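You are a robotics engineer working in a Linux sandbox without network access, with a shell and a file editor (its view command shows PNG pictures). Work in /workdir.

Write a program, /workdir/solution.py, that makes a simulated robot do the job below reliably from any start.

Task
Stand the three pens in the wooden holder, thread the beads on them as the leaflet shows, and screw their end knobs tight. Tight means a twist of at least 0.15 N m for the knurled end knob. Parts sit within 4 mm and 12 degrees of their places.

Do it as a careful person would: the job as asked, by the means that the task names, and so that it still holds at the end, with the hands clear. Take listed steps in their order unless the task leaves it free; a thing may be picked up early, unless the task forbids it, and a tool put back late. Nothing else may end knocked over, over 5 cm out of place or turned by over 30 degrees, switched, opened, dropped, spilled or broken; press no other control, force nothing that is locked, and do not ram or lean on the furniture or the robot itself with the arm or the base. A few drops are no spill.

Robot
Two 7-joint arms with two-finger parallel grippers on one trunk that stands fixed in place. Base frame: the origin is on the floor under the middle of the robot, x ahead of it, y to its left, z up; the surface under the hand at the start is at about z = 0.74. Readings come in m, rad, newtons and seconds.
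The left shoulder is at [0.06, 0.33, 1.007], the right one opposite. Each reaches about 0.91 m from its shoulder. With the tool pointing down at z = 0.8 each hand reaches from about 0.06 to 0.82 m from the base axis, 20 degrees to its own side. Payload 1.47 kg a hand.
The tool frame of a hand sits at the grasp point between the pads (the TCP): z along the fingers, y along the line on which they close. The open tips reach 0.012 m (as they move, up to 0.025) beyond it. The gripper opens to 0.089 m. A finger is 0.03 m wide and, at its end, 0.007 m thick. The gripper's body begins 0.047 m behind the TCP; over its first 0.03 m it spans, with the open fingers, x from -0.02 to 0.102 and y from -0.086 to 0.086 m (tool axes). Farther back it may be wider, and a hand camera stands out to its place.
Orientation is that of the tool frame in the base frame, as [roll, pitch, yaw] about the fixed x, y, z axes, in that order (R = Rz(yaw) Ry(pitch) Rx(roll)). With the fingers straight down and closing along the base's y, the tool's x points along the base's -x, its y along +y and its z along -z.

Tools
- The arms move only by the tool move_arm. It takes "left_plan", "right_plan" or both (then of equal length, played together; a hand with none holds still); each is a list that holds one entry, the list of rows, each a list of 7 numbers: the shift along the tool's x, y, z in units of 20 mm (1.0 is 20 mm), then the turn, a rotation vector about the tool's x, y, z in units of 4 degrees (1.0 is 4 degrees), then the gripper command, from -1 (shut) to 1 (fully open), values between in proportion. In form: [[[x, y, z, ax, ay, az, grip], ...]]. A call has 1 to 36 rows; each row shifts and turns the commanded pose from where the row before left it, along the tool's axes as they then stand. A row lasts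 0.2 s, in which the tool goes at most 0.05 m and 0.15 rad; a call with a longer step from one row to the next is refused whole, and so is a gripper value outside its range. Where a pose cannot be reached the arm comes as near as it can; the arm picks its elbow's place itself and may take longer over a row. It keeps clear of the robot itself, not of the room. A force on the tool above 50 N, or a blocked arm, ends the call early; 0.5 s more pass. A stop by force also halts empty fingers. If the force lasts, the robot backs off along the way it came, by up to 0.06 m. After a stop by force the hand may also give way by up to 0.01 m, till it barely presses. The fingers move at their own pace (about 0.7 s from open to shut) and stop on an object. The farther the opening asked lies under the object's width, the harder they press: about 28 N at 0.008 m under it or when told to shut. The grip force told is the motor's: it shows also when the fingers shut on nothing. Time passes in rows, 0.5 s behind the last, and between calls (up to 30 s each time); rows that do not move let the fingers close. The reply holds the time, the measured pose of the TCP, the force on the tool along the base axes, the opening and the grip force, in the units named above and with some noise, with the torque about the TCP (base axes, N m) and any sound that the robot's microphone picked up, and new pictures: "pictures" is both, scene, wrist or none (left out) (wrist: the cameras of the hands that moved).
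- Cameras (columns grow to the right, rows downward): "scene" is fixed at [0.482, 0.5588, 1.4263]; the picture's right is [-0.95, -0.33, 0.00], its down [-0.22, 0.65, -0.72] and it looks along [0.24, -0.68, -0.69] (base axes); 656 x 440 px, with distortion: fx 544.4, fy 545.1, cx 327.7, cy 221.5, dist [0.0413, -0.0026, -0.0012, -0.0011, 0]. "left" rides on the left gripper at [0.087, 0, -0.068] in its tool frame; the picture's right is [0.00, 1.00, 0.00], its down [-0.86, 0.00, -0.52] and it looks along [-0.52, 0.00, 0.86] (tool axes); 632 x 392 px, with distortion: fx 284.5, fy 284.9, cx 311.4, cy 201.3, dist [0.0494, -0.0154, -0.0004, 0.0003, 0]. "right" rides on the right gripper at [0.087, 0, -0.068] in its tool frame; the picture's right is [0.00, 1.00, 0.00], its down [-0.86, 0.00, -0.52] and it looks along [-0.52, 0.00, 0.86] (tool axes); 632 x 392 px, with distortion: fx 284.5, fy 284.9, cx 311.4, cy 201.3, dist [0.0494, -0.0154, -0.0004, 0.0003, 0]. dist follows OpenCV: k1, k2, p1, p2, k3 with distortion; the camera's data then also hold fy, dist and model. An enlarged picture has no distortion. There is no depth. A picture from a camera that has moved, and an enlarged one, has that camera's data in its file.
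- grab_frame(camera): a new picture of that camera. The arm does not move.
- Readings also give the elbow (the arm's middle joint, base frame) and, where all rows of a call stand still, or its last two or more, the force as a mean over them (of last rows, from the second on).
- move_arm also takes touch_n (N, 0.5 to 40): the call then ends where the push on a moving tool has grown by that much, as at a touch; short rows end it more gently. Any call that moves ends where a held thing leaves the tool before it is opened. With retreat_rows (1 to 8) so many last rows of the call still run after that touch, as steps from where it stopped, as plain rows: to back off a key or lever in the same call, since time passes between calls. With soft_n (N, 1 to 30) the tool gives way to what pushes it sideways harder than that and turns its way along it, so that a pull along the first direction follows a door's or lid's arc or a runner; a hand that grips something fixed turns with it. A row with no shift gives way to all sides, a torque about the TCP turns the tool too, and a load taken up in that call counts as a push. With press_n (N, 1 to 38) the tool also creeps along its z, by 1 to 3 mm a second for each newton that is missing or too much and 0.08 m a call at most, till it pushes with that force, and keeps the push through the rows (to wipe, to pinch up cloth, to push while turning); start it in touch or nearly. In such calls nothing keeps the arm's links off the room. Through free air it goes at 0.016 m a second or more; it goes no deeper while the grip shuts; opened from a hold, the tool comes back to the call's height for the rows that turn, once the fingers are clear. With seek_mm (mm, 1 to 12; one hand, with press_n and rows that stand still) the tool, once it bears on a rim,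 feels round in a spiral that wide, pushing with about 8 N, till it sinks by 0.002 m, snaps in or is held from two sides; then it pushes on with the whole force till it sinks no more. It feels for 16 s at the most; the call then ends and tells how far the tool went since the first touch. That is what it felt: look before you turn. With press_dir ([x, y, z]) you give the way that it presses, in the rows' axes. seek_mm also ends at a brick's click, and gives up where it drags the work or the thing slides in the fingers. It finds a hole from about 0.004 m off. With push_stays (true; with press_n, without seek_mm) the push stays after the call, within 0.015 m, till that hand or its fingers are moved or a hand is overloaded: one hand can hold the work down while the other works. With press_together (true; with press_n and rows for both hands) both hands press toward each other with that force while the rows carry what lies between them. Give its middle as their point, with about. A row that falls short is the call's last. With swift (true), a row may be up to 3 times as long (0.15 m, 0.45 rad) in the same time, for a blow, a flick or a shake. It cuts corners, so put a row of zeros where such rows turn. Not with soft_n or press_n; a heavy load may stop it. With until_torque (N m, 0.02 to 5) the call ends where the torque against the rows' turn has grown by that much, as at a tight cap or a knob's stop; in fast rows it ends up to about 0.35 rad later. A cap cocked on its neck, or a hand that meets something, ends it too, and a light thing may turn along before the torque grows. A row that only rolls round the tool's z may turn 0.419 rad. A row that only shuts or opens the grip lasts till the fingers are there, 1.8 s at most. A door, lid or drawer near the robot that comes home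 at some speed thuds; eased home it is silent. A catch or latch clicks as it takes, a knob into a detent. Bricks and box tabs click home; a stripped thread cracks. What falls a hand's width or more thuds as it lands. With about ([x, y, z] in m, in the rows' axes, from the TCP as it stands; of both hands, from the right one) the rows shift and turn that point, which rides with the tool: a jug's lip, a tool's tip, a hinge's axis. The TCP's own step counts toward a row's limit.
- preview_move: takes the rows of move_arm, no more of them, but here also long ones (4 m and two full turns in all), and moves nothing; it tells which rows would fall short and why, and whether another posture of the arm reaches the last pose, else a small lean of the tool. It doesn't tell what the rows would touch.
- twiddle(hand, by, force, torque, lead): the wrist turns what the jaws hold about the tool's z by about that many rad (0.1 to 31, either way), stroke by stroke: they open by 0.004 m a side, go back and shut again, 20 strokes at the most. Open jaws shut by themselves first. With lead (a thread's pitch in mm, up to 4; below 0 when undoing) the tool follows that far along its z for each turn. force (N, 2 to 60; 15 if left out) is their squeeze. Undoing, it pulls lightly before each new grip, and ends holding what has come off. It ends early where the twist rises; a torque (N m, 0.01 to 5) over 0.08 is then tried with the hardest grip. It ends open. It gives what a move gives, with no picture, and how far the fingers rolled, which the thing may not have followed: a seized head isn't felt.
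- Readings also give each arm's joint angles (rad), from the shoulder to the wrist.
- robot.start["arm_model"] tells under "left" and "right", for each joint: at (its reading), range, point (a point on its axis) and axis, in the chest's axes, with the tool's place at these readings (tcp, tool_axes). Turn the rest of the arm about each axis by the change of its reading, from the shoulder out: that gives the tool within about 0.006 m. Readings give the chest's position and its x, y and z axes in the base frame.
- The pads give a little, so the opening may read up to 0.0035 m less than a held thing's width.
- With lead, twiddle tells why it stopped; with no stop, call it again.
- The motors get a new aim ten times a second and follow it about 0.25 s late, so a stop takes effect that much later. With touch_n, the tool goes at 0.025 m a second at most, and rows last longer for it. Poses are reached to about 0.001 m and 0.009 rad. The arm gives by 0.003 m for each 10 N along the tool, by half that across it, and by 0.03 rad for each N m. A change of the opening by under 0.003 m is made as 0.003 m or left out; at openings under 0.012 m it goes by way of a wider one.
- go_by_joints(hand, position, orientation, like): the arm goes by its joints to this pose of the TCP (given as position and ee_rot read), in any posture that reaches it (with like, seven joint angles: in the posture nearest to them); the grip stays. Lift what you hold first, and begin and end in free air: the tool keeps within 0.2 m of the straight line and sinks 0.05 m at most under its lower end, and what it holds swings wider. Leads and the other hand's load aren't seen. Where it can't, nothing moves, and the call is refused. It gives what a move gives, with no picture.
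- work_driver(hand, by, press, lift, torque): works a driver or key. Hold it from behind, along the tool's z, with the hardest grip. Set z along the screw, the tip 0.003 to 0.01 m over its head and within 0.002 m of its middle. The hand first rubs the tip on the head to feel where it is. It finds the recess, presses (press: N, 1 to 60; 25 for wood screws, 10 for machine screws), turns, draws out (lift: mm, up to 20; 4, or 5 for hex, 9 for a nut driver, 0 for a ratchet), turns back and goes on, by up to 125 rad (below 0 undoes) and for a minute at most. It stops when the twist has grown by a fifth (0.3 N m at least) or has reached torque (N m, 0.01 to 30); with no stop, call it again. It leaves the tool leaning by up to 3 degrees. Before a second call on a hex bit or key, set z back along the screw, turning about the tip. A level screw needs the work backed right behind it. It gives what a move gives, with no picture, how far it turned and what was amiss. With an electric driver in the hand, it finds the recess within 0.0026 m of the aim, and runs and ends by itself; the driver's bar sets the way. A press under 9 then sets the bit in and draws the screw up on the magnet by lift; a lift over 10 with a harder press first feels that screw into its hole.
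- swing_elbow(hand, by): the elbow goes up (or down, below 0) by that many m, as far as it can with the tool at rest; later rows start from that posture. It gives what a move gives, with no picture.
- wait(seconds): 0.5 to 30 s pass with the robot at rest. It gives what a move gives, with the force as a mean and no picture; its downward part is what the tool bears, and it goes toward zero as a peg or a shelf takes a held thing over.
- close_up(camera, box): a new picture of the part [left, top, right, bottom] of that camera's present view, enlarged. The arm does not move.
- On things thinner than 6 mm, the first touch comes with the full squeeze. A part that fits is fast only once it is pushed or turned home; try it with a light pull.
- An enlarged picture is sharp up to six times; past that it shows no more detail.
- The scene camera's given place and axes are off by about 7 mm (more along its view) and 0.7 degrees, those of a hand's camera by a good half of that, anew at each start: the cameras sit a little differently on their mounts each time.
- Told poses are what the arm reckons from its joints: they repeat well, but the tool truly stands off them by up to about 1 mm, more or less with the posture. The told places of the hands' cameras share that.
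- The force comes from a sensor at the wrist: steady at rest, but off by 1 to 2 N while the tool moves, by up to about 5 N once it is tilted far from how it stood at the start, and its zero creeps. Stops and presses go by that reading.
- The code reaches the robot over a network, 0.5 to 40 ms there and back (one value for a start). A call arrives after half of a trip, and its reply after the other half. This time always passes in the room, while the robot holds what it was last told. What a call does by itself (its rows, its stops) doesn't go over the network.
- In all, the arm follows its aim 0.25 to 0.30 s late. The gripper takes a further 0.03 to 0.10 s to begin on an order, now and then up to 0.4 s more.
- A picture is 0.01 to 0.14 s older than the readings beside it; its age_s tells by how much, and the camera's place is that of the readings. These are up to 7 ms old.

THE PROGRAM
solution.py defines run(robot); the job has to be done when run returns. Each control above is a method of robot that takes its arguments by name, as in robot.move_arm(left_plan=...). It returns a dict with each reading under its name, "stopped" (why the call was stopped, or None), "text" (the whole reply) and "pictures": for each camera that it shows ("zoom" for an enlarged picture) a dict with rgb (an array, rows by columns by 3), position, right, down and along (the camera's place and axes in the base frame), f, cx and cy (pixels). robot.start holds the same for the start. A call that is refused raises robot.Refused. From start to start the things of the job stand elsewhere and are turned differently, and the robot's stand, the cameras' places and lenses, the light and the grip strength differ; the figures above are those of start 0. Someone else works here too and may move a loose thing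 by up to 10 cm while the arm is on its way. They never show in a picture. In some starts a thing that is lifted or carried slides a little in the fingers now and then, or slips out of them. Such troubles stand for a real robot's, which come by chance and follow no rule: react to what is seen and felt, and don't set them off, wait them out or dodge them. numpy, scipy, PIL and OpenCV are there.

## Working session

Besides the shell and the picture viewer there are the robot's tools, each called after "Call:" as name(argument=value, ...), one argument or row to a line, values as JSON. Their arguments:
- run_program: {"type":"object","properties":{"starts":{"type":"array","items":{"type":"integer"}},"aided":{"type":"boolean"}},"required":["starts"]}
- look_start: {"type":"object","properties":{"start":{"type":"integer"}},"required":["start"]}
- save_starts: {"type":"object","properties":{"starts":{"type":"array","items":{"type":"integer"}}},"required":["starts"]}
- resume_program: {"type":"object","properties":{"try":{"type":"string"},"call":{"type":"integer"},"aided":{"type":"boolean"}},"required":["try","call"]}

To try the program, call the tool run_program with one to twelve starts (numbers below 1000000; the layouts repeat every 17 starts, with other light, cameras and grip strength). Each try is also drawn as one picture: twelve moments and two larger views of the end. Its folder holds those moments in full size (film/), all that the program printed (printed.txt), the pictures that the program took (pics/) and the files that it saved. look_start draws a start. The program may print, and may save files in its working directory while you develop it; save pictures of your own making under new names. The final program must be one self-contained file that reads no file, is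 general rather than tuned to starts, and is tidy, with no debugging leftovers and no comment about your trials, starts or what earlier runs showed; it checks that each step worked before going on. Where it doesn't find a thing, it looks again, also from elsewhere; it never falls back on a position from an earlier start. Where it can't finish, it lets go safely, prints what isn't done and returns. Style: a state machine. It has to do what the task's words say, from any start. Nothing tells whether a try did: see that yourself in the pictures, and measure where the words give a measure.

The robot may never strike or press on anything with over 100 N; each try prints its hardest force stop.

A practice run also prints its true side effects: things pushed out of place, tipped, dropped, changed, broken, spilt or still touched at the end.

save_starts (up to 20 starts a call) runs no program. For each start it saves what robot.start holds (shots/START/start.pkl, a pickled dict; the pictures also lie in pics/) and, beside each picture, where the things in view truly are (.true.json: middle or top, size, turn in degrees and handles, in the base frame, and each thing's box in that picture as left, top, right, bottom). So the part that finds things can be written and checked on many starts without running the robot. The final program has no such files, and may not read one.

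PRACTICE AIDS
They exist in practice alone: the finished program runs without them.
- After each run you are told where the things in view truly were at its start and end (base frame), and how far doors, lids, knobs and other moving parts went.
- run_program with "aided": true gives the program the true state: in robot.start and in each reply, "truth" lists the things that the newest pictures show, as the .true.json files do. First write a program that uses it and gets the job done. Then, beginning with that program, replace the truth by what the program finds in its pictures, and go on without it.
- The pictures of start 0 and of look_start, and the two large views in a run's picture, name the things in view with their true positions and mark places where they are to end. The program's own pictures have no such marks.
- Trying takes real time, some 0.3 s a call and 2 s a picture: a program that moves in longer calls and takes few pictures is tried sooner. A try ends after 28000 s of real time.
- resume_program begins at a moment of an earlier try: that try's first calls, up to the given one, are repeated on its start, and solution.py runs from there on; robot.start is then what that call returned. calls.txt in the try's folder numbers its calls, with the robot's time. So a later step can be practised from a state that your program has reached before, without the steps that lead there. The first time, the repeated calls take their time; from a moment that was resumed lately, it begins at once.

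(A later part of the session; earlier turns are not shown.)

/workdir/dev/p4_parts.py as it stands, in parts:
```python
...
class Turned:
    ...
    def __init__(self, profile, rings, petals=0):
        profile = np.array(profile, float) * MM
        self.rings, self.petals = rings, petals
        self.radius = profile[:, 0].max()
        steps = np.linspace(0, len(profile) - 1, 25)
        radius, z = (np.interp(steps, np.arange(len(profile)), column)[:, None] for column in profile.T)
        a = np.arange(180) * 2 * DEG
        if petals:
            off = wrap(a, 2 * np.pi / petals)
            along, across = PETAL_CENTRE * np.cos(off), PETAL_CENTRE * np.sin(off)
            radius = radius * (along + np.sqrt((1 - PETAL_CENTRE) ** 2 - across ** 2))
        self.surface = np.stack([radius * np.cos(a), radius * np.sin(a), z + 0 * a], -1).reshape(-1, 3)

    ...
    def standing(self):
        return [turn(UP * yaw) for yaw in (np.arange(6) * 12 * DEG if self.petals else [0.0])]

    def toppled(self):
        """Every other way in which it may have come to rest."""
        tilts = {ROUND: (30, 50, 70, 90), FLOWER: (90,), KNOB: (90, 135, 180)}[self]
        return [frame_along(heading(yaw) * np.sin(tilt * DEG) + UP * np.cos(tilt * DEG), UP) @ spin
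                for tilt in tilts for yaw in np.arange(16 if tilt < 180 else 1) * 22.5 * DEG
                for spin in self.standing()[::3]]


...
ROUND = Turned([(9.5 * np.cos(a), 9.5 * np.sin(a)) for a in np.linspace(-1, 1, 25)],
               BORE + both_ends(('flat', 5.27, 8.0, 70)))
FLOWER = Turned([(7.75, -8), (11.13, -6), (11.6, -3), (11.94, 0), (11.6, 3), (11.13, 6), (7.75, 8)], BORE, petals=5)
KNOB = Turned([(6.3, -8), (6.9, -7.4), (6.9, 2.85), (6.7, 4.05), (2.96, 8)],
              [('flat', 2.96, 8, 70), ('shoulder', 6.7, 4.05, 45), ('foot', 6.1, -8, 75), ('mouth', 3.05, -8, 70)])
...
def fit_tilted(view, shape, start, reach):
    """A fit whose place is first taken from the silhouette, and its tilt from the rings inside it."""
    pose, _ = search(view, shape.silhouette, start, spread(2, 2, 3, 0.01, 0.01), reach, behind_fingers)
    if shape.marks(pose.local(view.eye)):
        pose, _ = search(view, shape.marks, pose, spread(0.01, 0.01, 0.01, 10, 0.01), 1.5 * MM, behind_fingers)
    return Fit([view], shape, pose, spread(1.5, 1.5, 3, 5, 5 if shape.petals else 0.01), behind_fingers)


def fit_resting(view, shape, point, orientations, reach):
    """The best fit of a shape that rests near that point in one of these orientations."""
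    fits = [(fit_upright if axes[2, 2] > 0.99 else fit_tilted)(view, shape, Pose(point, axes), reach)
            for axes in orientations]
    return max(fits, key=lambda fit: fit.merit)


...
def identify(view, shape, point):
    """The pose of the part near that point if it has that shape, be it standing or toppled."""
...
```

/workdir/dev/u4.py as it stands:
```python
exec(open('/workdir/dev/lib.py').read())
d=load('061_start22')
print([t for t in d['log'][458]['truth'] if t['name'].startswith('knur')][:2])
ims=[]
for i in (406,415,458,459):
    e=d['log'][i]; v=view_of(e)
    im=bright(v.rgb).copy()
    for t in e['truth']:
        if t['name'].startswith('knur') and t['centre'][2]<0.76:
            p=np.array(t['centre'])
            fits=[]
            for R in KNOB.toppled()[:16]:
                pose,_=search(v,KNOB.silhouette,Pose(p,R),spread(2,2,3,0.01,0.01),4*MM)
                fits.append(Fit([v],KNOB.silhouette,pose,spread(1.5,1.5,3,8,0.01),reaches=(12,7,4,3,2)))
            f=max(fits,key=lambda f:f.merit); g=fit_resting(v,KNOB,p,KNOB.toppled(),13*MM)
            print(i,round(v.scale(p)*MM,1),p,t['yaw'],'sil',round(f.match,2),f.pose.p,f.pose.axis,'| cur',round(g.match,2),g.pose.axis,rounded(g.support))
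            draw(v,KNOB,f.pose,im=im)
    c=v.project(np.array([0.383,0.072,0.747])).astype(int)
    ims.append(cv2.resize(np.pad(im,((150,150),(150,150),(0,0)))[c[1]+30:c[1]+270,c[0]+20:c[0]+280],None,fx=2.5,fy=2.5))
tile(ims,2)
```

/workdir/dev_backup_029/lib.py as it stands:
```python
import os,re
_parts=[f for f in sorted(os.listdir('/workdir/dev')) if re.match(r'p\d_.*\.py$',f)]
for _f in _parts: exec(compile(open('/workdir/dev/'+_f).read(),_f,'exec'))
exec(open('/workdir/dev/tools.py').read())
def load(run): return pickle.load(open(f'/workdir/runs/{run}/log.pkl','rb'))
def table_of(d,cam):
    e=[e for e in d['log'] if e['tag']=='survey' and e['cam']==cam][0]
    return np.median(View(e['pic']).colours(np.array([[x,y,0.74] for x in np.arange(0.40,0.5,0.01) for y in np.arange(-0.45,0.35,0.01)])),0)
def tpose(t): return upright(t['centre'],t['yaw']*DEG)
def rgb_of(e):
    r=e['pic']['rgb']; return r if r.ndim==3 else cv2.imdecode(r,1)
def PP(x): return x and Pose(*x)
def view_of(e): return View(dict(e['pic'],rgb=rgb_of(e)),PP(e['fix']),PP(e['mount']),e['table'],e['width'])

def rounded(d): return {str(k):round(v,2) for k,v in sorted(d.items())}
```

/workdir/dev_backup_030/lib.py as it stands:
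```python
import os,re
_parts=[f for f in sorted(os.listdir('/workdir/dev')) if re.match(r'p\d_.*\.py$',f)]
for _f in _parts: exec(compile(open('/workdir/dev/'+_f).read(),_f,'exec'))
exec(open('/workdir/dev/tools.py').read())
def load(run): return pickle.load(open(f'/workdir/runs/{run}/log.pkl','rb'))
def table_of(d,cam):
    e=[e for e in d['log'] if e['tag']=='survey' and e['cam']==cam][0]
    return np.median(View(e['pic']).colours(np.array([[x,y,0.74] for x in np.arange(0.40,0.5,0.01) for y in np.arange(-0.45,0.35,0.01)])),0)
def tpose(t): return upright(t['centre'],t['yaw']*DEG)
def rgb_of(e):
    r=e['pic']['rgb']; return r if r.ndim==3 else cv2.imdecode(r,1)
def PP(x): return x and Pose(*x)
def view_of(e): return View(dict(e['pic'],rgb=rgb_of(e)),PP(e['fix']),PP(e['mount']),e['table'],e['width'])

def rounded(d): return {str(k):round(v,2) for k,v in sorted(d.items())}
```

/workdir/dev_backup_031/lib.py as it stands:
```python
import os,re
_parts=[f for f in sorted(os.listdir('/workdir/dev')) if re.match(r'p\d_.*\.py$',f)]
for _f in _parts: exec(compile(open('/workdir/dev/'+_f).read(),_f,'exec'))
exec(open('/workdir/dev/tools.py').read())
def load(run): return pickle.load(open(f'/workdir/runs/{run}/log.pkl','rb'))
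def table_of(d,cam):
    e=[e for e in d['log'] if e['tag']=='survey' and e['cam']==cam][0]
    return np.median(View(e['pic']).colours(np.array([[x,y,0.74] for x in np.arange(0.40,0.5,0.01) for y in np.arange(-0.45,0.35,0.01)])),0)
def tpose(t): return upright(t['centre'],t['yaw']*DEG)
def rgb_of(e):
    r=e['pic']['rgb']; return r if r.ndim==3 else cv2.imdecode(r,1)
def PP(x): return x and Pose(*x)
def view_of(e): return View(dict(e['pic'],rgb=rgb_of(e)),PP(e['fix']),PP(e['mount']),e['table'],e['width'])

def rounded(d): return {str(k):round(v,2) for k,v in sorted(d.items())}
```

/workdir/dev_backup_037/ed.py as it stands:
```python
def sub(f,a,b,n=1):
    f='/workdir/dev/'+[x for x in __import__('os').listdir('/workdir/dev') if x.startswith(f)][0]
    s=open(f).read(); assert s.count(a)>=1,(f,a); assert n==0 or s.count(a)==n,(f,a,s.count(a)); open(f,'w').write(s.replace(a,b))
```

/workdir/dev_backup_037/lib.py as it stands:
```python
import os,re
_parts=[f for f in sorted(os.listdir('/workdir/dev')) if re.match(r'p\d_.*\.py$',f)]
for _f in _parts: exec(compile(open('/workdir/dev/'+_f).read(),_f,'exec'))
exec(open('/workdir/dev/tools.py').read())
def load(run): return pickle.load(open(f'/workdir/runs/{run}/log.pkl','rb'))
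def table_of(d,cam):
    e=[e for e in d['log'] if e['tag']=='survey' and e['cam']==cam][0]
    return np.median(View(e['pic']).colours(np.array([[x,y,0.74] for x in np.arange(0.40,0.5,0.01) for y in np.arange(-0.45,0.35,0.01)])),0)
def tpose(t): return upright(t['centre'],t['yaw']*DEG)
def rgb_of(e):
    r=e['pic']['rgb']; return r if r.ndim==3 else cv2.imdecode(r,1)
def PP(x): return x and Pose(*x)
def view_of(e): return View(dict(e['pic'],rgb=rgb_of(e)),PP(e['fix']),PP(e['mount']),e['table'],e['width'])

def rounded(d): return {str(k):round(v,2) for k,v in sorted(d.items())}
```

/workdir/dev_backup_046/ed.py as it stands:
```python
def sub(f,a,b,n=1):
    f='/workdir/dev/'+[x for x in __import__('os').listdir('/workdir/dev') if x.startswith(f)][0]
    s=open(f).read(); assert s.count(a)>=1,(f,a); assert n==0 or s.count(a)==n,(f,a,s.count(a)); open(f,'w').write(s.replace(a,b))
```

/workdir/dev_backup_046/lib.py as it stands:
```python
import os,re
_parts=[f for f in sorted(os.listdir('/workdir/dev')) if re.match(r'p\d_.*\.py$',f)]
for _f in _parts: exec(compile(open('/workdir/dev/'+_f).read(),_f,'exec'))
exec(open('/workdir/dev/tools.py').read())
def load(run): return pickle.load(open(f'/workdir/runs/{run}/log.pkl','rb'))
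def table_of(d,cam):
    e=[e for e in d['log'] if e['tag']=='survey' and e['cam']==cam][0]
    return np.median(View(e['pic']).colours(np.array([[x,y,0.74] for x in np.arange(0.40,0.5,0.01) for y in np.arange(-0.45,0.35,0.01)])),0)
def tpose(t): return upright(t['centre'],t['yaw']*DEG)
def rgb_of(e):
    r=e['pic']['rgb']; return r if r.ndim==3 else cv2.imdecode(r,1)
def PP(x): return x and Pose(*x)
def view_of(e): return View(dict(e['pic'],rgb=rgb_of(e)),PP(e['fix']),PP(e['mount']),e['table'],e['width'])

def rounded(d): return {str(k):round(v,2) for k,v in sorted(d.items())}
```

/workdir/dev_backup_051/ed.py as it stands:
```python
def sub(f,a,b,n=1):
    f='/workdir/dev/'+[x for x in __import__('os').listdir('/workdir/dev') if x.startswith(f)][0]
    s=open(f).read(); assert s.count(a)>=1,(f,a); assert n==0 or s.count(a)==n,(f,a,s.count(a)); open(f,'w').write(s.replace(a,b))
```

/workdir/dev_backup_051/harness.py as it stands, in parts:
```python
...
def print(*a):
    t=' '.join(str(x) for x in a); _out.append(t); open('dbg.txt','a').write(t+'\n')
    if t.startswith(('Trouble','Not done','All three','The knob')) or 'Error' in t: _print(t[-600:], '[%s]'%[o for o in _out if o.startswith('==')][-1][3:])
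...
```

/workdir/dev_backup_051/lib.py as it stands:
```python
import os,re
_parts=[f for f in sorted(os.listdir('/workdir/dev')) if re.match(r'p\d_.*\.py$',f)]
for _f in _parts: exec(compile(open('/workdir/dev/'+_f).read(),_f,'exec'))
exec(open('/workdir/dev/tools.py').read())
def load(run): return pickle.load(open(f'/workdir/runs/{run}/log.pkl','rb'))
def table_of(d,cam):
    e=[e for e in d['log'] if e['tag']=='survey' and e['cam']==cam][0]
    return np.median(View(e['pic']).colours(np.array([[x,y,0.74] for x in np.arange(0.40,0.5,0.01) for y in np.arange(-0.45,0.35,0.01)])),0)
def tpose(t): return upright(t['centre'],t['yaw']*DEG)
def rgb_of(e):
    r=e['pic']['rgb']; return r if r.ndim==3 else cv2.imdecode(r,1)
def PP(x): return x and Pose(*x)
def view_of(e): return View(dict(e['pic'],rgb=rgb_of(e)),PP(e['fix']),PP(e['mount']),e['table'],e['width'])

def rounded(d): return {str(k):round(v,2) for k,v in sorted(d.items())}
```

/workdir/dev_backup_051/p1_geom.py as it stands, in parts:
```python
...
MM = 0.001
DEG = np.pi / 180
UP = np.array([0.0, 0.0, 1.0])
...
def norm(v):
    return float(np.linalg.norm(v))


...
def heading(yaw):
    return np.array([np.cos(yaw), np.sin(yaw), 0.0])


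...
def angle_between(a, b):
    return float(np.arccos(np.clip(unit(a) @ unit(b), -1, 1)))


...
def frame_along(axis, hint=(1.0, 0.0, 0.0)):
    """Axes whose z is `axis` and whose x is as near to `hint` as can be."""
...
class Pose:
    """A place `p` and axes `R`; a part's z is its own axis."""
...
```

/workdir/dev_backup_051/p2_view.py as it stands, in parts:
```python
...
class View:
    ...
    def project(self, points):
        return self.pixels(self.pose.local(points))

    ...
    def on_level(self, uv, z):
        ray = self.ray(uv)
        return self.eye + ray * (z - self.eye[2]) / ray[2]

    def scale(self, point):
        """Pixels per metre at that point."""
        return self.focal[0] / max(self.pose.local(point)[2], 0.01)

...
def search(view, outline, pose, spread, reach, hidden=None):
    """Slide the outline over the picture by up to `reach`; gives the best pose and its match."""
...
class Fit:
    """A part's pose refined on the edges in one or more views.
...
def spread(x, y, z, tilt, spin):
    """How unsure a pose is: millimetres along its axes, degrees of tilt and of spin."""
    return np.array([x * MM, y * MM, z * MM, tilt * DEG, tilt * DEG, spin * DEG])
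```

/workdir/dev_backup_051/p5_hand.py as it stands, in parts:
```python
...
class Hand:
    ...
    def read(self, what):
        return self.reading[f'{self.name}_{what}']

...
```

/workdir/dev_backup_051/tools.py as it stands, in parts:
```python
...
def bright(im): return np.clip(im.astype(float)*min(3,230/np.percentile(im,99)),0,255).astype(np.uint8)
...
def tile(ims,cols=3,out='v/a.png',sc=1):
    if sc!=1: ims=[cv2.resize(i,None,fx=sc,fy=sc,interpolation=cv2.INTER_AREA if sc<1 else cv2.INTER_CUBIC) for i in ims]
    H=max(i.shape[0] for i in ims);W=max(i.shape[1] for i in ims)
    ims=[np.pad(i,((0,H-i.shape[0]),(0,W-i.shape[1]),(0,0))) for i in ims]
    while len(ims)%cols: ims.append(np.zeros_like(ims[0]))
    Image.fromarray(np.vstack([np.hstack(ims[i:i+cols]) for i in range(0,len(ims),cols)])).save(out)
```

View /workdir/v/a.png

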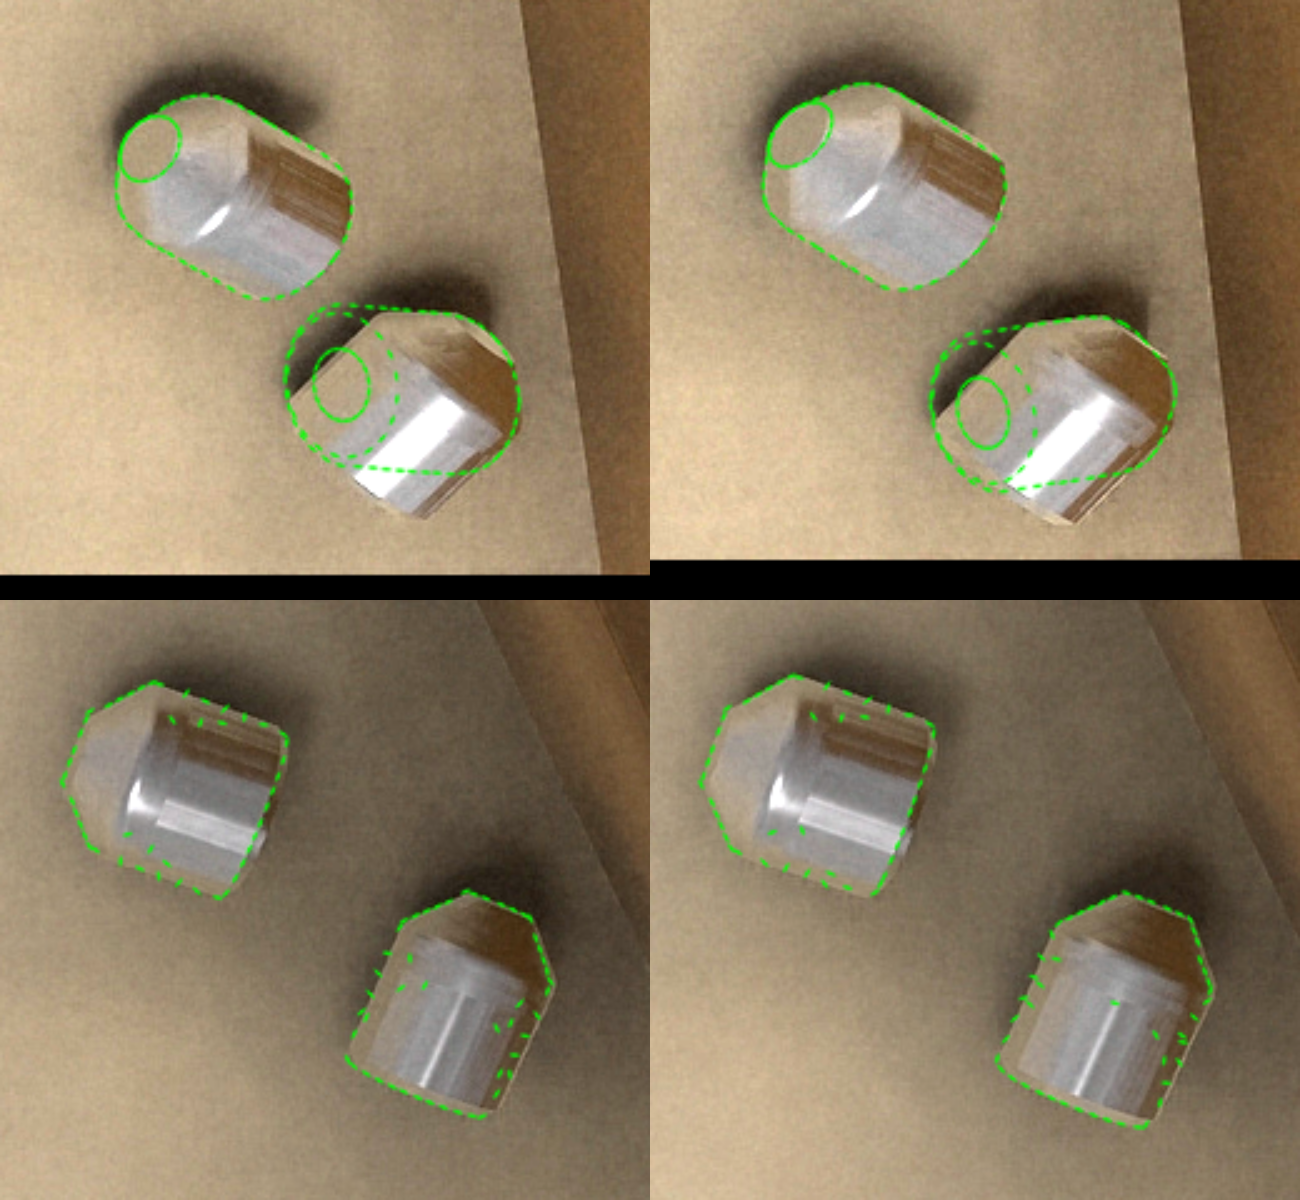

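```bash
cd /workdir && cat > /tmp/e3.py <<'EOF'
exec(open('dev/ed.py').read())
sub('p4',"""        steps = np.linspace(0, len(profile) - 1, 25)
        radius, z = (np.interp(steps, np.arange(len(profile)), column)[:, None] for column in profile.T)
""","""        lengths = np.r_[0, np.cumsum(np.linalg.norm(np.diff(profile, axis=0), axis=1))]
        steps = np.union1d(lengths, np.arange(0, lengths[-1], 0.35 * MM if len(profile) < 10 else lengths[-1]))
        radius, z = (np.interp(steps, lengths, column)[:, None] for column in profile.T)
""")
EOF
python /tmp/e3.py; python dev/u4.py | tail -8
cat > dev/u5.py <<'EOF'
"""dataset of zoom pictures with a toppled knob near the middle"""
exec(open('/workdir/dev/lib.py').read())
out=[]
for run in sorted(glob.glob('/workdir/runs/0*/log.pkl')):
    if run.split('/')[-2]<'030': continue
    try: d=pickle.load(open(run,'rb'))
    except Exception: continue
    seen=[]
    for i,e in enumerate(d['log']):
        if not e['truth'] or not e['tag'].endswith(('see_turned','refit_turned')) or 'dist' in e['pic']: continue
        v=view_of(e)
        for t in e['truth']:
            if t['name'].startswith('knur') and t.get('tilt',0)>20 and t['centre'][2]<0.8:
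                p=np.array(t['centre']); uv=v.project(p)
                if norm(uv-v.size/2)/v.scale(p)<0.022 and not any(norm(p-a)<0.002 and norm(v.eye-b)<0.02 for a,b in seen):
                    seen.append((p,v.eye)); out.append((run.split('/')[-2],i,e,t))
print(len(out)); pickle.dump(out,open('/tmp/toppled.pkl','wb'))
import collections; print(collections.Counter((o[0],o[3]['tilt'],o[2]['tag'].split('/')[-1]) for o in out))
EOF
python dev/u5.py
```

```text
406 4.7 [0.395 0.083 0.747] 146.0 sil 0.81 [0.395 0.083 0.747] [0.583 0.811 0.049] | cur 0.73 [0.572 0.819 0.034] {'flat': 0.78, 'rim': 0.84}
406 4.6 [0.372 0.062 0.747] 55.0 sil 0.82 [0.372 0.062 0.747] [ 0.767 -0.636 -0.081] | cur 0.83 [ 0.801 -0.593 -0.079] {'rim': 0.72}
415 4.8 [0.395 0.083 0.747] 146.0 sil 0.82 [0.395 0.083 0.747] [0.573 0.817 0.065] | cur 0.78 [0.56  0.828 0.027] {'flat': 0.89, 'rim': 0.84}
415 4.6 [0.372 0.062 0.747] 55.0 sil 0.81 [0.372 0.062 0.747] [ 0.822 -0.567  0.04 ] | cur 0.82 [ 0.827 -0.561  0.044] {'rim': 0.88}
458 4.8 [0.395 0.083 0.747] 146.0 sil 0.78 [0.396 0.083 0.747] [ 0.548  0.828 -0.115] | cur 0.77 [0.566 0.825 0.001] {'rim': 0.86}
458 4.7 [0.372 0.062 0.747] 55.0 sil 0.86 [0.372 0.063 0.746] [ 0.819 -0.574  0.03 ] | cur 0.86 [ 0.824 -0.567  0.028] {'rim': 0.88}
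459 5.0 [0.395 0.083 0.747] 146.0 sil 0.81 [0.396 0.083 0.747] [ 0.548  0.828 -0.118] | cur 0.6 [ 0.423  0.906 -0.021] {'rim': 0.58}
459 4.9 [0.372 0.062 0.747] 55.0 sil 0.88 [0.372 0.063 0.746] [ 0.818 -0.574  0.031] | cur 0.88 [ 0.811 -0.585  0.029] {'rim': 0.89}
86
Counter({('061_start18', 89, 'refit_turned'): 20, ('061_start18', 89, 'see_turned'): 12, ('061_start22', 90, 'see_turned'): 11, ('038_start12', 90, 'see_turned'): 7, ('061_start22', 89, 'see_turned'): 6, ('034_start21', 89, 'see_turned'): 4, ('034_start21', 90, 'see_turned'): 3, ('034_start21', 90, 'refit_turned'): 3, ('038_start12', 90, 'refit_turned'): 3, ('038_start12', 89, 'refit_turned'): 3, ('061_start3024', 89, 'see_turned'): 3, ('034_start21', 89, 'refit_turned'): 2, ('038_start12', 89, 'see_turned'): 2, ('061_start22', 90, 'refit_turned'): 2, ('035_start28', 90, 'see_turned'): 1, ('036_start28', 89, 'see_turned'): 1, ('061_start18', 90, 'see_turned'): 1, ('061_start22', 89, 'refit_turned'): 1, ('061_start3024', 90, 'see_turned'): 1})
```

```bash
cd /workdir && cat > /tmp/e4.py <<'EOF'
exec(open('dev/ed.py').read())
sub('p4',"""        steps = np.union1d(lengths, np.arange(0, lengths[-1], 0.35 * MM if len(profile) < 10 else lengths[-1]))
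""","""        steps = np.linspace(0, lengths[-1], 51)
""")
EOF
python /tmp/e4.py
cat > dev/u6.py <<'EOF'
exec(open('/workdir/dev/lib.py').read())
import time
from multiprocessing import Pool
data=pickle.load(open('/tmp/toppled.pkl','rb'))
_pr=print
def print(*a): pass
def one(k):
    run,i,e,t=data[k]; v=view_of(e); p=np.array(t['centre']); t0=time.process_time()
    spot=v.on_level(v.size/2,p[2]+0.005)
    if norm(v.project(p)-v.size/2)/v.scale(p)>0.012: spot=v.on_level(v.project(p+[0.006,-0.004,0]),p[2]+0.005)
    if e['tag'].endswith('see_turned'):
        pose=identify(v,KNOB,spot); m=fit_resting(v,KNOB,spot,KNOB.toppled(),13*MM).match if pose is None else 1
    else:
        f=fit_resting(v,KNOB,p+[0.002,0.001,0],KNOB.toppled(),8*MM); pose=f.pose; m=f.match
    ax=heading((t['yaw']-90)*DEG)
    err=None if pose is None else (round(norm(v.on_level(v.project(pose.p),p[2])-p)/MM,1),round(angle_between(pose.axis,ax)/DEG))
    return k,run,i,e['tag'].split('/')[-1],round(m,2),err,p,round(time.process_time()-t0,1)
with Pool(2) as P: R=P.map(one,range(len(data)))
bad=[r for r in R if r[5] is None or r[5][0]>2 or 15<r[5][1]<165 or r[4]<0.5]
_pr(len(R),'bad',len(bad),'reversed',sum(r[5] is not None and r[5][1]>=165 for r in R),'time',np.mean([r[-1] for r in R]))
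for r in bad: _pr(r)
_pr([ (r[0],r[1][:3],r[3][0]) for r in R if r[5] and r[5][1]>=165])
ims=[]
for r in bad[:12]:
    v=view_of(data[r[0]][2]); im=bright(v.rgb).copy(); cv2.putText(im,str(r[0]),(3,25),0,1,(255,0,0),2); ims.append(im)
if ims: tile(ims,4,sc=0.6)
EOF
time python dev/u6.py
```

```text
86 bad 39 reversed 17 time 1.4767441860465116
(0, '034_start21', 226, 'see_turned', 0.54, None, array([0.335, 0.096, 0.747]), 2.4)
(9, '034_start21', 286, 'see_turned', 0.67, None, array([0.335, 0.096, 0.747]), 2.3)
(10, '034_start21', 293, 'see_turned', 0.69, None, array([0.335, 0.096, 0.747]), 2.3)
(13, '036_start28', 262, 'see_turned', 0.5, None, array([0.37 , 0.059, 0.747]), 2.4)
(16, '038_start12', 429, 'see_turned', 1, (0.7, 154), array([0.527, 0.028, 0.747]), 1.9)
(17, '038_start12', 430, 'refit_turned', 0.65, (3.7, 86), array([0.527, 0.028, 0.747]), 0.4)
(19, '038_start12', 433, 'see_turned', 0.7, None, array([0.527, 0.028, 0.747]), 2.3)
(20, '038_start12', 434, 'see_turned', 0.51, None, array([0.507, 0.065, 0.747]), 2.4)
(21, '038_start12', 442, 'see_turned', 1, (2.5, 94), array([0.507, 0.065, 0.747]), 1.9)
(22, '038_start12', 444, 'see_turned', 1, (3.9, 3), array([0.527, 0.028, 0.747]), 1.9)
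(24, '038_start12', 449, 'see_turned', 0.71, None, array([0.369, 0.177, 0.747]), 2.3)
(25, '038_start12', 455, 'see_turned', 1, (2.7, 178), array([0.369, 0.177, 0.747]), 1.9)
(26, '038_start12', 456, 'refit_turned', 0.73, (2.1, 178), array([0.369, 0.177, 0.747]), 0.5)
(29, '061_start18', 56, 'see_turned', 0.61, None, array([0.519, 0.079, 0.747]), 2.3)
(30, '061_start18', 63, 'see_turned', 0.53, None, array([0.519, 0.079, 0.747]), 2.4)
(32, '061_start18', 79, 'see_turned', 0.52, None, array([0.519, 0.079, 0.747]), 2.5)
(33, '061_start18', 99, 'see_turned', 0.62, None, array([0.519, 0.079, 0.747]), 2.3)
(34, '061_start18', 127, 'see_turned', 0.59, None, array([0.519, 0.079, 0.747]), 2.4)
(36, '061_start18', 171, 'refit_turned', 0.59, (4.3, 8), array([0.519, 0.079, 0.747]), 0.5)
(38, '061_start18', 175, 'refit_turned', 0.61, (4.0, 176), array([0.519, 0.079, 0.747]), 0.5)
(40, '061_start18', 187, 'see_turned', 1, (2.5, 11), array([0.519, 0.079, 0.747]), 2.0)
(41, '061_start18', 262, 'refit_turned', 0.55, (5.2, 173), array([0.519, 0.079, 0.747]), 0.5)
(50, '061_start18', 541, 'refit_turned', 0.63, (3.1, 8), array([0.37 , 0.179, 0.747]), 0.5)
(52, '061_start18', 545, 'refit_turned', 0.69, (2.4, 9), array([0.37 , 0.179, 0.747]), 0.4)
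(55, '061_start18', 550, 'refit_turned', 0.6, (2.1, 13), array([0.37 , 0.179, 0.747]), 0.5)
(56, '061_start18', 553, 'refit_turned', 0.9, (2.1, 10), array([0.37 , 0.179, 0.747]), 0.5)
(57, '061_start18', 554, 'refit_turned', 0.75, (2.1, 10), array([0.37 , 0.179, 0.747]), 0.5)
(60, '061_start18', 615, 'see_turned', 1, (4.0, 164), array([0.37 , 0.178, 0.747]), 1.9)
(62, '061_start22', 64, 'see_turned', 0.55, None, array([0.395, 0.082, 0.747]), 2.2)
(64, '061_start22', 87, 'see_turned', 0.43, None, array([0.395, 0.083, 0.747]), 2.4)
(66, '061_start22', 93, 'see_turned', 0.46, None, array([0.395, 0.083, 0.747]), 2.1)
(67, '061_start22', 104, 'see_turned', 0.51, None, array([0.395, 0.083, 0.747]), 2.2)
(70, '061_start22', 142, 'see_turned', 0.6, None, array([0.395, 0.083, 0.747]), 2.3)
(71, '061_start22', 157, 'see_turned', 0.26, None, array([0.372, 0.062, 0.747]), 2.5)
(72, '061_start22', 339, 'see_turned', 0.53, None, array([0.395, 0.083, 0.747]), 2.4)
(73, '061_start22', 399, 'refit_turned', 0.55, (3.1, 8), array([0.395, 0.083, 0.747]), 0.5)
(75, '061_start22', 406, 'see_turned', 0.54, None, array([0.395, 0.083, 0.747]), 2.5)
(78, '061_start22', 511, 'see_turned', 0.62, None, array([0.395, 0.083, 0.747]), 2.4)
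(81, '061_start22', 523, 'see_turned', 0.47, None, array([0.395, 0.083, 0.747]), 2.5)
[(6, '034', 's'), (7, '034', 'r'), (8, '034', 'r'), (12, '035', 's'), (14, '038', 's'), (18, '038', 'r'), (23, '038', 'r'), (25, '038', 's'), (26, '038', 'r'), (27, '038', 'r'), (28, '038', 'r'), (38, '061', 'r'), (41, '061', 'r'), (82, '061', 's'), (83, '061', 's'), (84, '061', 's'), (85, '061', 's')]
real	1m8.291s
user	2m7.347s
sys	0m0.438s
```

View /workdir/v/a.png

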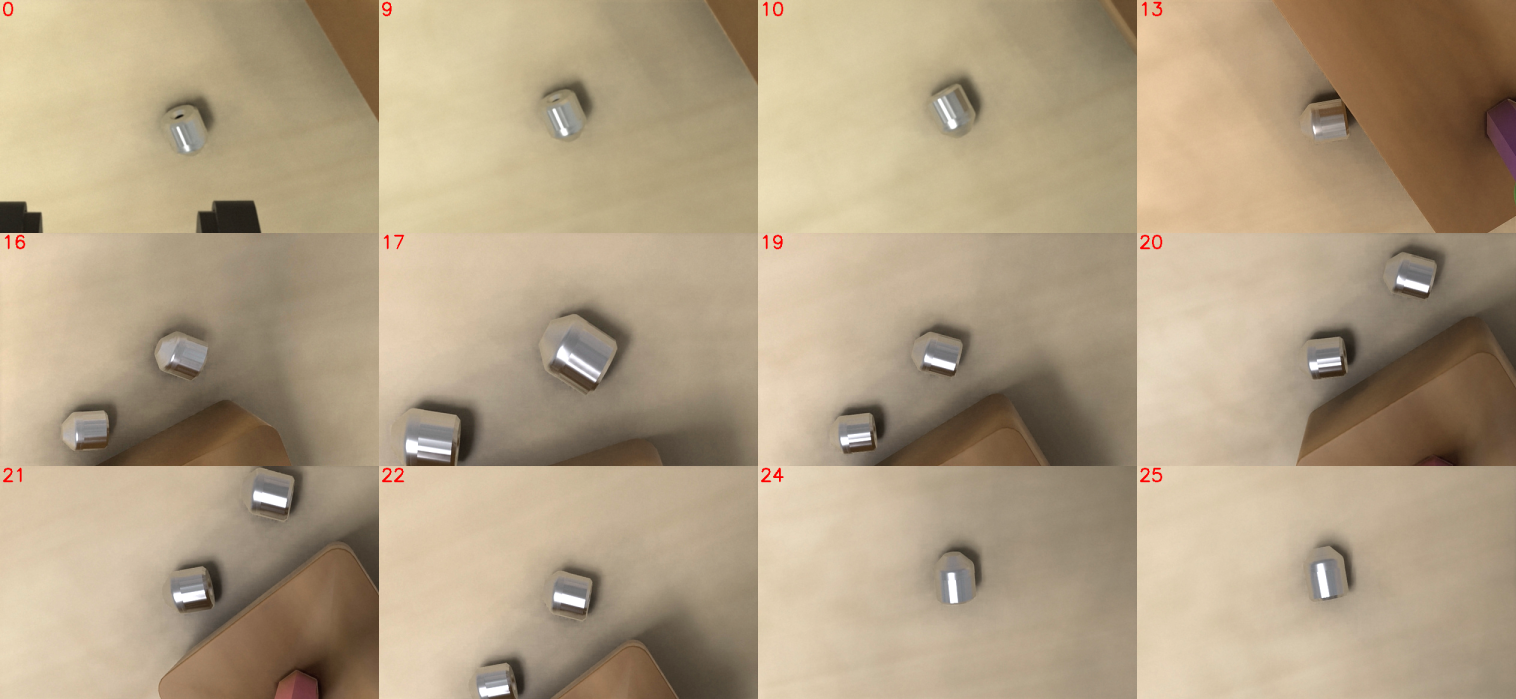

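```bash
cd /workdir && cat > dev/u7.py <<'EOF'
exec(open('/workdir/dev/lib.py').read())
from multiprocessing import Pool
data=pickle.load(open('/tmp/toppled.pkl','rb'))
def one(k):
    run,i,e,t=data[k]; v=view_of(e); p=np.array(t['centre'])
    out=[]
    for s in (1,-1):
        R=frame_along(s*heading((t['yaw']-90)*DEG),UP)
        pose,m=search(v,KNOB.silhouette,Pose(p,R),spread(2,2,3,0.01,0.01),1.5*MM,behind_fingers)
        out.append((m,pose,Fit([v],KNOB,pose,spread(1.5,1.5,3,5,0.01),behind_fingers),Fit([v],KNOB,pose,spread(1.5,1.5,3,5,0.01),behind_fingers,reaches=(3,2,2))))
    b=int(out[1][0]>out[0][0]); m,pose,f,f2=out[b]
    spot=v.on_level(v.size/2,p[2]+0.005)
    if norm(v.project(p)-v.size/2)/v.scale(p)>0.012: spot=v.on_level(v.project(p+[0.006,-0.004,0]),p[2]+0.005)
    g=fit_resting(v,KNOB,spot,KNOB.toppled(),13*MM)
    riv=max((fit_resting(v,r,spot,r.standing()+r.toppled(),13*MM) for r in (ROUND,FLOWER)),key=lambda f:f.merit)
    return k,b,pose,'%d %s rev%d sil %.2f/%.2f true %.2f/%d tight %.2f/%d | found %.2f/%d off %.1f ang %d | rival %.2f/%d scale %.1f tilt %d'%(k,e['tag'].split('/')[-1][0],b,m,out[1-b][0],f.match,f.merit,f2.match,f2.merit,g.match,g.merit,norm(v.on_level(v.project(g.pose.p),p[2])-v.on_level(v.project(pose.p),p[2]))/MM,angle_between(g.pose.axis,pose.axis)/DEG,riv.match,riv.merit,v.scale(p)*MM,t['tilt'])
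with Pool(2) as P: R=P.map(one,range(len(data)))
pickle.dump([(r[2].p,r[2].R) for r in R],open('/tmp/toppled_true.pkl','wb'))
for r in R:
    if r[0] in (0,9,10,13,16,17,19,20,21,22,24,25,26,29,30,32,33,34,36,38,40,41,50,52,55,60,62,64,66,67,70,71,72,73,75,78,81): print(r[3])
print(np.round([float(r[3].split()[4].split('/')[0]) for r in R],2))
EOF
time python dev/u7.py
```

```text
0 s rev1 sil 0.59/0.38 true 0.54/14 tight 0.50/11 | found 0.54/14 off 0.8 ang 9 | rival 0.60/19 scale 4.7 tilt 89
9 s rev1 sil 0.65/0.43 true 0.74/28 tight 0.55/15 | found 0.67/20 off 3.2 ang 165 | rival 0.62/21 scale 4.8 tilt 89
10 s rev1 sil 0.66/0.47 true 0.80/25 tight 0.80/25 | found 0.69/16 off 3.2 ang 8 | rival 0.70/30 scale 4.8 tilt 89
13 s rev1 sil 0.65/0.43 true 0.63/12 tight 0.63/12 | found 0.50/11 off 2.4 ang 89 | rival 0.37/4 scale 4.8 tilt 89
16 s rev1 sil 0.86/0.66 true 0.88/33 tight 0.87/33 | found 0.87/32 off 0.2 ang 25 | rival 0.51/11 scale 4.8 tilt 90
17 r rev1 sil 0.86/0.57 true 0.82/27 tight 0.81/26 | found 0.67/15 off 4.3 ang 2 | rival 0.65/13 scale 7.1 tilt 90
19 s rev1 sil 0.78/0.59 true 0.79/24 tight 0.79/24 | found 0.70/16 off 3.7 ang 5 | rival 0.76/22 scale 4.8 tilt 90
20 s rev0 sil 0.75/0.49 true 0.73/19 tight 0.72/18 | found 0.51/12 off 3.3 ang 86 | rival 0.55/14 scale 4.8 tilt 90
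21 s rev0 sil 0.85/0.50 true 0.85/30 tight 0.85/30 | found 0.73/19 off 2.6 ang 94 | rival 0.66/14 scale 4.8 tilt 90
22 s rev1 sil 0.72/0.55 true 0.69/16 tight 0.69/16 | found 0.66/14 off 4.4 ang 176 | rival 0.64/13 scale 4.8 tilt 90
24 s rev1 sil 0.79/0.60 true 0.76/21 tight 0.78/23 | found 0.71/17 off 0.7 ang 1 | rival 0.72/18 scale 4.8 tilt 89
25 s rev1 sil 0.83/0.61 true 0.84/29 tight 0.82/27 | found 0.69/16 off 2.7 ang 2 | rival 0.67/14 scale 4.9 tilt 89
26 r rev1 sil 0.77/0.52 true 0.71/18 tight 0.71/18 | found 0.72/18 off 1.9 ang 3 | rival 0.69/16 scale 7.3 tilt 89
29 s rev0 sil 0.44/0.33 true 0.41/3 tight 0.36/2 | found 0.61/11 off 2.0 ang 8 | rival 0.51/11 scale 4.8 tilt 89
30 s rev0 sil 0.61/0.54 true 0.73/19 tight 0.70/16 | found 0.53/13 off 1.5 ang 47 | rival 0.62/21 scale 4.8 tilt 89
32 s rev0 sil 0.61/0.37 true 0.60/19 tight 0.59/18 | found 0.52/12 off 0.0 ang 1 | rival 0.39/5 scale 4.8 tilt 89
33 s rev0 sil 0.47/0.36 true 0.44/6 tight 0.46/6 | found 0.62/11 off 2.5 ang 159 | rival 0.56/16 scale 4.8 tilt 89
34 s rev0 sil 0.58/0.42 true 0.70/17 tight 0.56/8 | found 0.59/10 off 3.9 ang 172 | rival 0.46/4 scale 4.8 tilt 89
36 r rev0 sil 0.38/0.32 true 0.37/2 tight 0.42/3 | found 0.54/7 off 4.8 ang 7 | rival 0.43/3 scale 6.8 tilt 89
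38 r rev0 sil 0.44/0.35 true 0.36/2 tight 0.46/4 | found 0.59/10 off 1.7 ang 1 | rival 0.53/7 scale 7.2 tilt 89
40 s rev0 sil 0.55/0.44 true 0.67/14 tight 0.67/14 | found 0.73/19 off 2.3 ang 11 | rival 0.68/15 scale 4.8 tilt 89
41 r rev0 sil 0.40/0.32 true 0.51/6 tight 0.37/2 | found 0.51/6 off 4.3 ang 172 | rival 0.39/5 scale 6.9 tilt 89
50 r rev1 sil 0.40/0.39 true 0.40/3 tight 0.39/3 | found 0.59/10 off 2.2 ang 168 | rival 0.51/6 scale 9.4 tilt 89
52 r rev0 sil 0.40/0.39 true 0.60/10 tight 0.45/4 | found 0.72/18 off 2.8 ang 10 | rival 0.55/15 scale 7.2 tilt 89
55 r rev0 sil 0.49/0.39 true 0.72/19 tight 0.60/10 | found 0.57/9 off 5.1 ang 81 | rival 0.36/4 scale 9.4 tilt 89
60 s rev0 sil 0.60/0.30 true 0.69/29 tight 0.65/24 | found 0.61/15 off 3.6 ang 164 | rival 0.57/9 scale 4.7 tilt 89
62 s rev0 sil 0.68/0.43 true 0.70/17 tight 0.70/17 | found 0.55/15 off 4.7 ang 65 | rival 0.47/9 scale 4.8 tilt 90
64 s rev0 sil 0.76/0.50 true 0.67/21 tight 0.67/21 | found 0.43/6 off 2.5 ang 115 | rival 0.56/9 scale 4.7 tilt 90
66 s rev0 sil 0.74/0.55 true 0.72/18 tight 0.73/19 | found 0.46/6 off 1.4 ang 34 | rival 0.48/9 scale 4.8 tilt 90
67 s rev0 sil 0.74/0.38 true 0.72/25 tight 0.72/26 | found 0.51/12 off 0.1 ang 8 | rival 0.47/9 scale 4.7 tilt 90
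70 s rev0 sil 0.81/0.54 true 0.80/25 tight 0.80/25 | found 0.60/10 off 0.5 ang 10 | rival 0.51/6 scale 4.8 tilt 90
71 s rev0 sil 0.15/0.13 true 0.09/0 tight 0.10/0 | found 0.26/1 off 18.2 ang 56 | rival 0.17/0 scale 4.9 tilt 89
72 s rev0 sil 0.48/0.29 true 0.33/3 tight 0.34/3 | found 0.53/13 off 15.2 ang 104 | rival 0.36/4 scale 4.9 tilt 90
73 r rev0 sil 0.73/0.49 true 0.71/18 tight 0.70/17 | found 0.45/8 off 1.5 ang 48 | rival 0.47/9 scale 7.0 tilt 90
75 s rev0 sil 0.82/0.38 true 0.73/27 tight 0.73/26 | found 0.54/11 off 0.5 ang 0 | rival 0.47/9 scale 4.7 tilt 90
78 s rev0 sil 0.64/0.42 true 0.63/12 tight 0.63/12 | found 0.62/11 off 3.9 ang 7 | rival 0.54/13 scale 4.7 tilt 90
81 s rev0 sil 0.69/0.43 true 0.68/15 tight 0.68/15 | found 0.47/9 off 5.8 ang 95 | rival 0.52/12 scale 4.8 tilt 90
[0.59 0.89 0.86 0.93 0.94 0.79 0.7  0.61 0.52 0.65 0.66 0.77 0.87 0.65 0.79 0.89 0.86 0.86 0.9  0.78 0.75 0.85 0.72 0.93 0.79 0.83 0.77 0.79 0.77 0.44 0.61 0.78 0.61
 0.47 0.58 0.58 0.38 0.47 0.44 0.53 0.55 0.4  0.63 0.6  0.48 0.54 0.38 0.49 0.49 0.59 0.4  0.48 0.4  0.52 0.39 0.49 0.42 0.4  0.43 0.67 0.6  0.68 0.68 0.83 0.76 0.74
 0.74 0.74 0.78 0.84 0.81 0.15 0.48 0.73 0.87 0.82 0.82 0.9  0.64 0.77 0.76 0.69 0.82 0.75 0.85 0.86]
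real	1m27.883s
user	2m50.402s
sys	0m0.470s
```

```bash
cd /workdir && for f in runs/046_*/printed.txt runs/051_*/printed.txt; do echo "$(echo $f | cut -d/ -f2) left:$(grep -c 'left the tool' $f) slid:$(grep -c 'slid\|tipped' $f) all:$(grep -c Trouble $f)"; done | tr '\n' ';'; echo
cat > dev/u8.py <<'EOF'
exec(open('/workdir/dev/lib.py').read())
from multiprocessing import Pool
import time
data=pickle.load(open('/tmp/toppled.pkl','rb'))
def ori(n1,n2): return [frame_along(heading(y)*np.sin(t*DEG)+UP*np.cos(t*DEG),UP) for t,n in ((90,n1),(135,n2),(180,1)) for y in np.arange(n)*2*np.pi/n]
S=spread(2,2,3,0.01,0.01); F=spread(1.5,1.5,3,5,0.01)
def full(v,start,reach,**k):
    pose,_=search(v,KNOB,start,S,reach,behind_fingers); return Fit([v],KNOB,pose,F,behind_fingers,**k)
def ranked(v,spot,reach,O,n,**k):
    r=sorted((search(v,KNOB,Pose(spot,a),S,reach,behind_fingers) for a in O),key=lambda x:-x[1])[:n]
    return [Fit([v],KNOB,p,F,behind_fingers,**k) for p,_ in r]
def one(k):
    run,i,e,t=data[k]; v=view_of(e); p=np.array(t['centre'])
    # reference: scan all yaws at the true place
    ref=max((full(v,Pose(p,a),1.2*MM,reaches=(3,2,2)) for a in ori(72,1)[:72]),key=lambda f:f.merit)
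    see=e['tag'].endswith('see_turned'); reach=13*MM if see else 8*MM
    spot=v.on_level(v.size/2,p[2]+0.005)
    if norm(v.project(p)-v.size/2)/v.scale(p)>0.012 or not see: spot=v.on_level(v.project(p+[0.004,-0.003,0]),p[2]+0.005*see)
    res=[]
    for fn in (lambda:[fit_tilted(v,KNOB,Pose(spot,a),reach) for a in ori(16,16)],
               lambda:[fit_tilted(v,KNOB,Pose(spot,a),reach) for a in ori(48,24)],
               lambda:[full(v,Pose(spot,a),reach) for a in ori(48,24)],
               lambda:[full(v,Pose(spot,a),reach,reaches=(4,3,2)) for a in ori(48,24)],
               lambda:ranked(v,spot,reach,ori(72,36),12,reaches=(4,3,2))):
        t0=time.process_time(); fits=fn(); dt=time.process_time()-t0
        for key in (lambda f:f.merit, lambda f:f.match**4*f.score):
            g=max(fits,key=key)
            off=norm(v.on_level(v.project(g.pose.p),p[2])-v.on_level(v.project(ref.pose.p),p[2]))/MM; ang=angle_between(g.pose.axis,ref.pose.axis)/DEG
            res.append((off<1.5 and ang<15, off<1.5 and ang<15 and g.match>0.6, (off>2.5 or ang>25) and g.match>0.6, dt))
    return ref.match,res
with Pool(2) as P: R=P.map(one,range(len(data)))
print(np.round([r[0] for r in R],2)); A=np.array([r[1] for r in R]); print(A.sum(0)[:,:3].tolist(), A.mean(0)[:,3])
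EOF
time python dev/u8.py
```

```text
046_start2006 left:0 slid:0 all:0;046_start2007 left:0 slid:0 all:0;046_start2009 left:0 slid:0 all:0;046_start2011 left:0 slid:0 all:0;046_start2012 left:0 slid:0 all:0;046_start2013 left:0 slid:0 all:0;046_start2014 left:1 slid:1 all:2;046_start2015 left:0 slid:0 all:1;046_start2016 left:0 slid:0 all:1;046_start2018 left:0 slid:0 all:6;046_start2020 left:0 slid:0 all:0;046_start2021 left:0 slid:0 all:1;051_start3009 left:0 slid:0 all:0;051_start3010 left:0 slid:0 all:0;051_start3011 left:0 slid:0 all:1;051_start3013 left:0 slid:0 all:1;051_start3015 left:0 slid:1 all:1;051_start3016 left:0 slid:0 all:1;051_start3017 left:0 slid:0 all:0;051_start3020 left:0 slid:0 all:0;051_start3021 left:0 slid:0 all:0;051_start3022 left:0 slid:0 all:0;051_start3024 left:2 slid:0 all:14;051_start3025 left:0 slid:0 all:0;
[0.64 0.91 0.77 0.82 0.87 0.82 0.69 0.9  0.67 0.74 0.8  0.77 0.87 0.63 0.8  0.89 0.87 0.84 0.9  0.81 0.73 0.85 0.72 0.89 0.79 0.82 0.73 0.79 0.8  0.65 0.77 0.85 0.67
 0.59 0.73 0.77 0.63 0.7  0.62 0.66 0.68 0.67 0.82 0.82 0.87 0.7  0.7  0.85 0.83 0.79 0.56 0.71 0.51 0.7  0.54 0.72 0.89 0.76 0.59 0.74 0.69 0.86 0.7  0.76 0.68 0.77
 0.73 0.73 0.75 0.87 0.81 0.23 0.34 0.71 0.81 0.73 0.78 0.9  0.64 0.75 0.72 0.68 0.81 0.79 0.89 0.88]
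[[57.0, 50.0, 14.0], [55.0, 49.0, 19.0], [65.0, 62.0, 12.0], [66.0, 62.0, 14.0], [68.0, 63.0, 12.0], [67.0, 64.0, 13.0], [67.0, 60.0, 14.0], [67.0, 60.0, 14.0], [70.0, 65.0, 13.0], [69.0, 65.0, 13.0]] [0.396 0.396 0.865 0.865 0.856 0.856 0.713 0.713 0.373 0.373]
real	2m52.005s
user	5m32.277s
sys	0m0.400s
```

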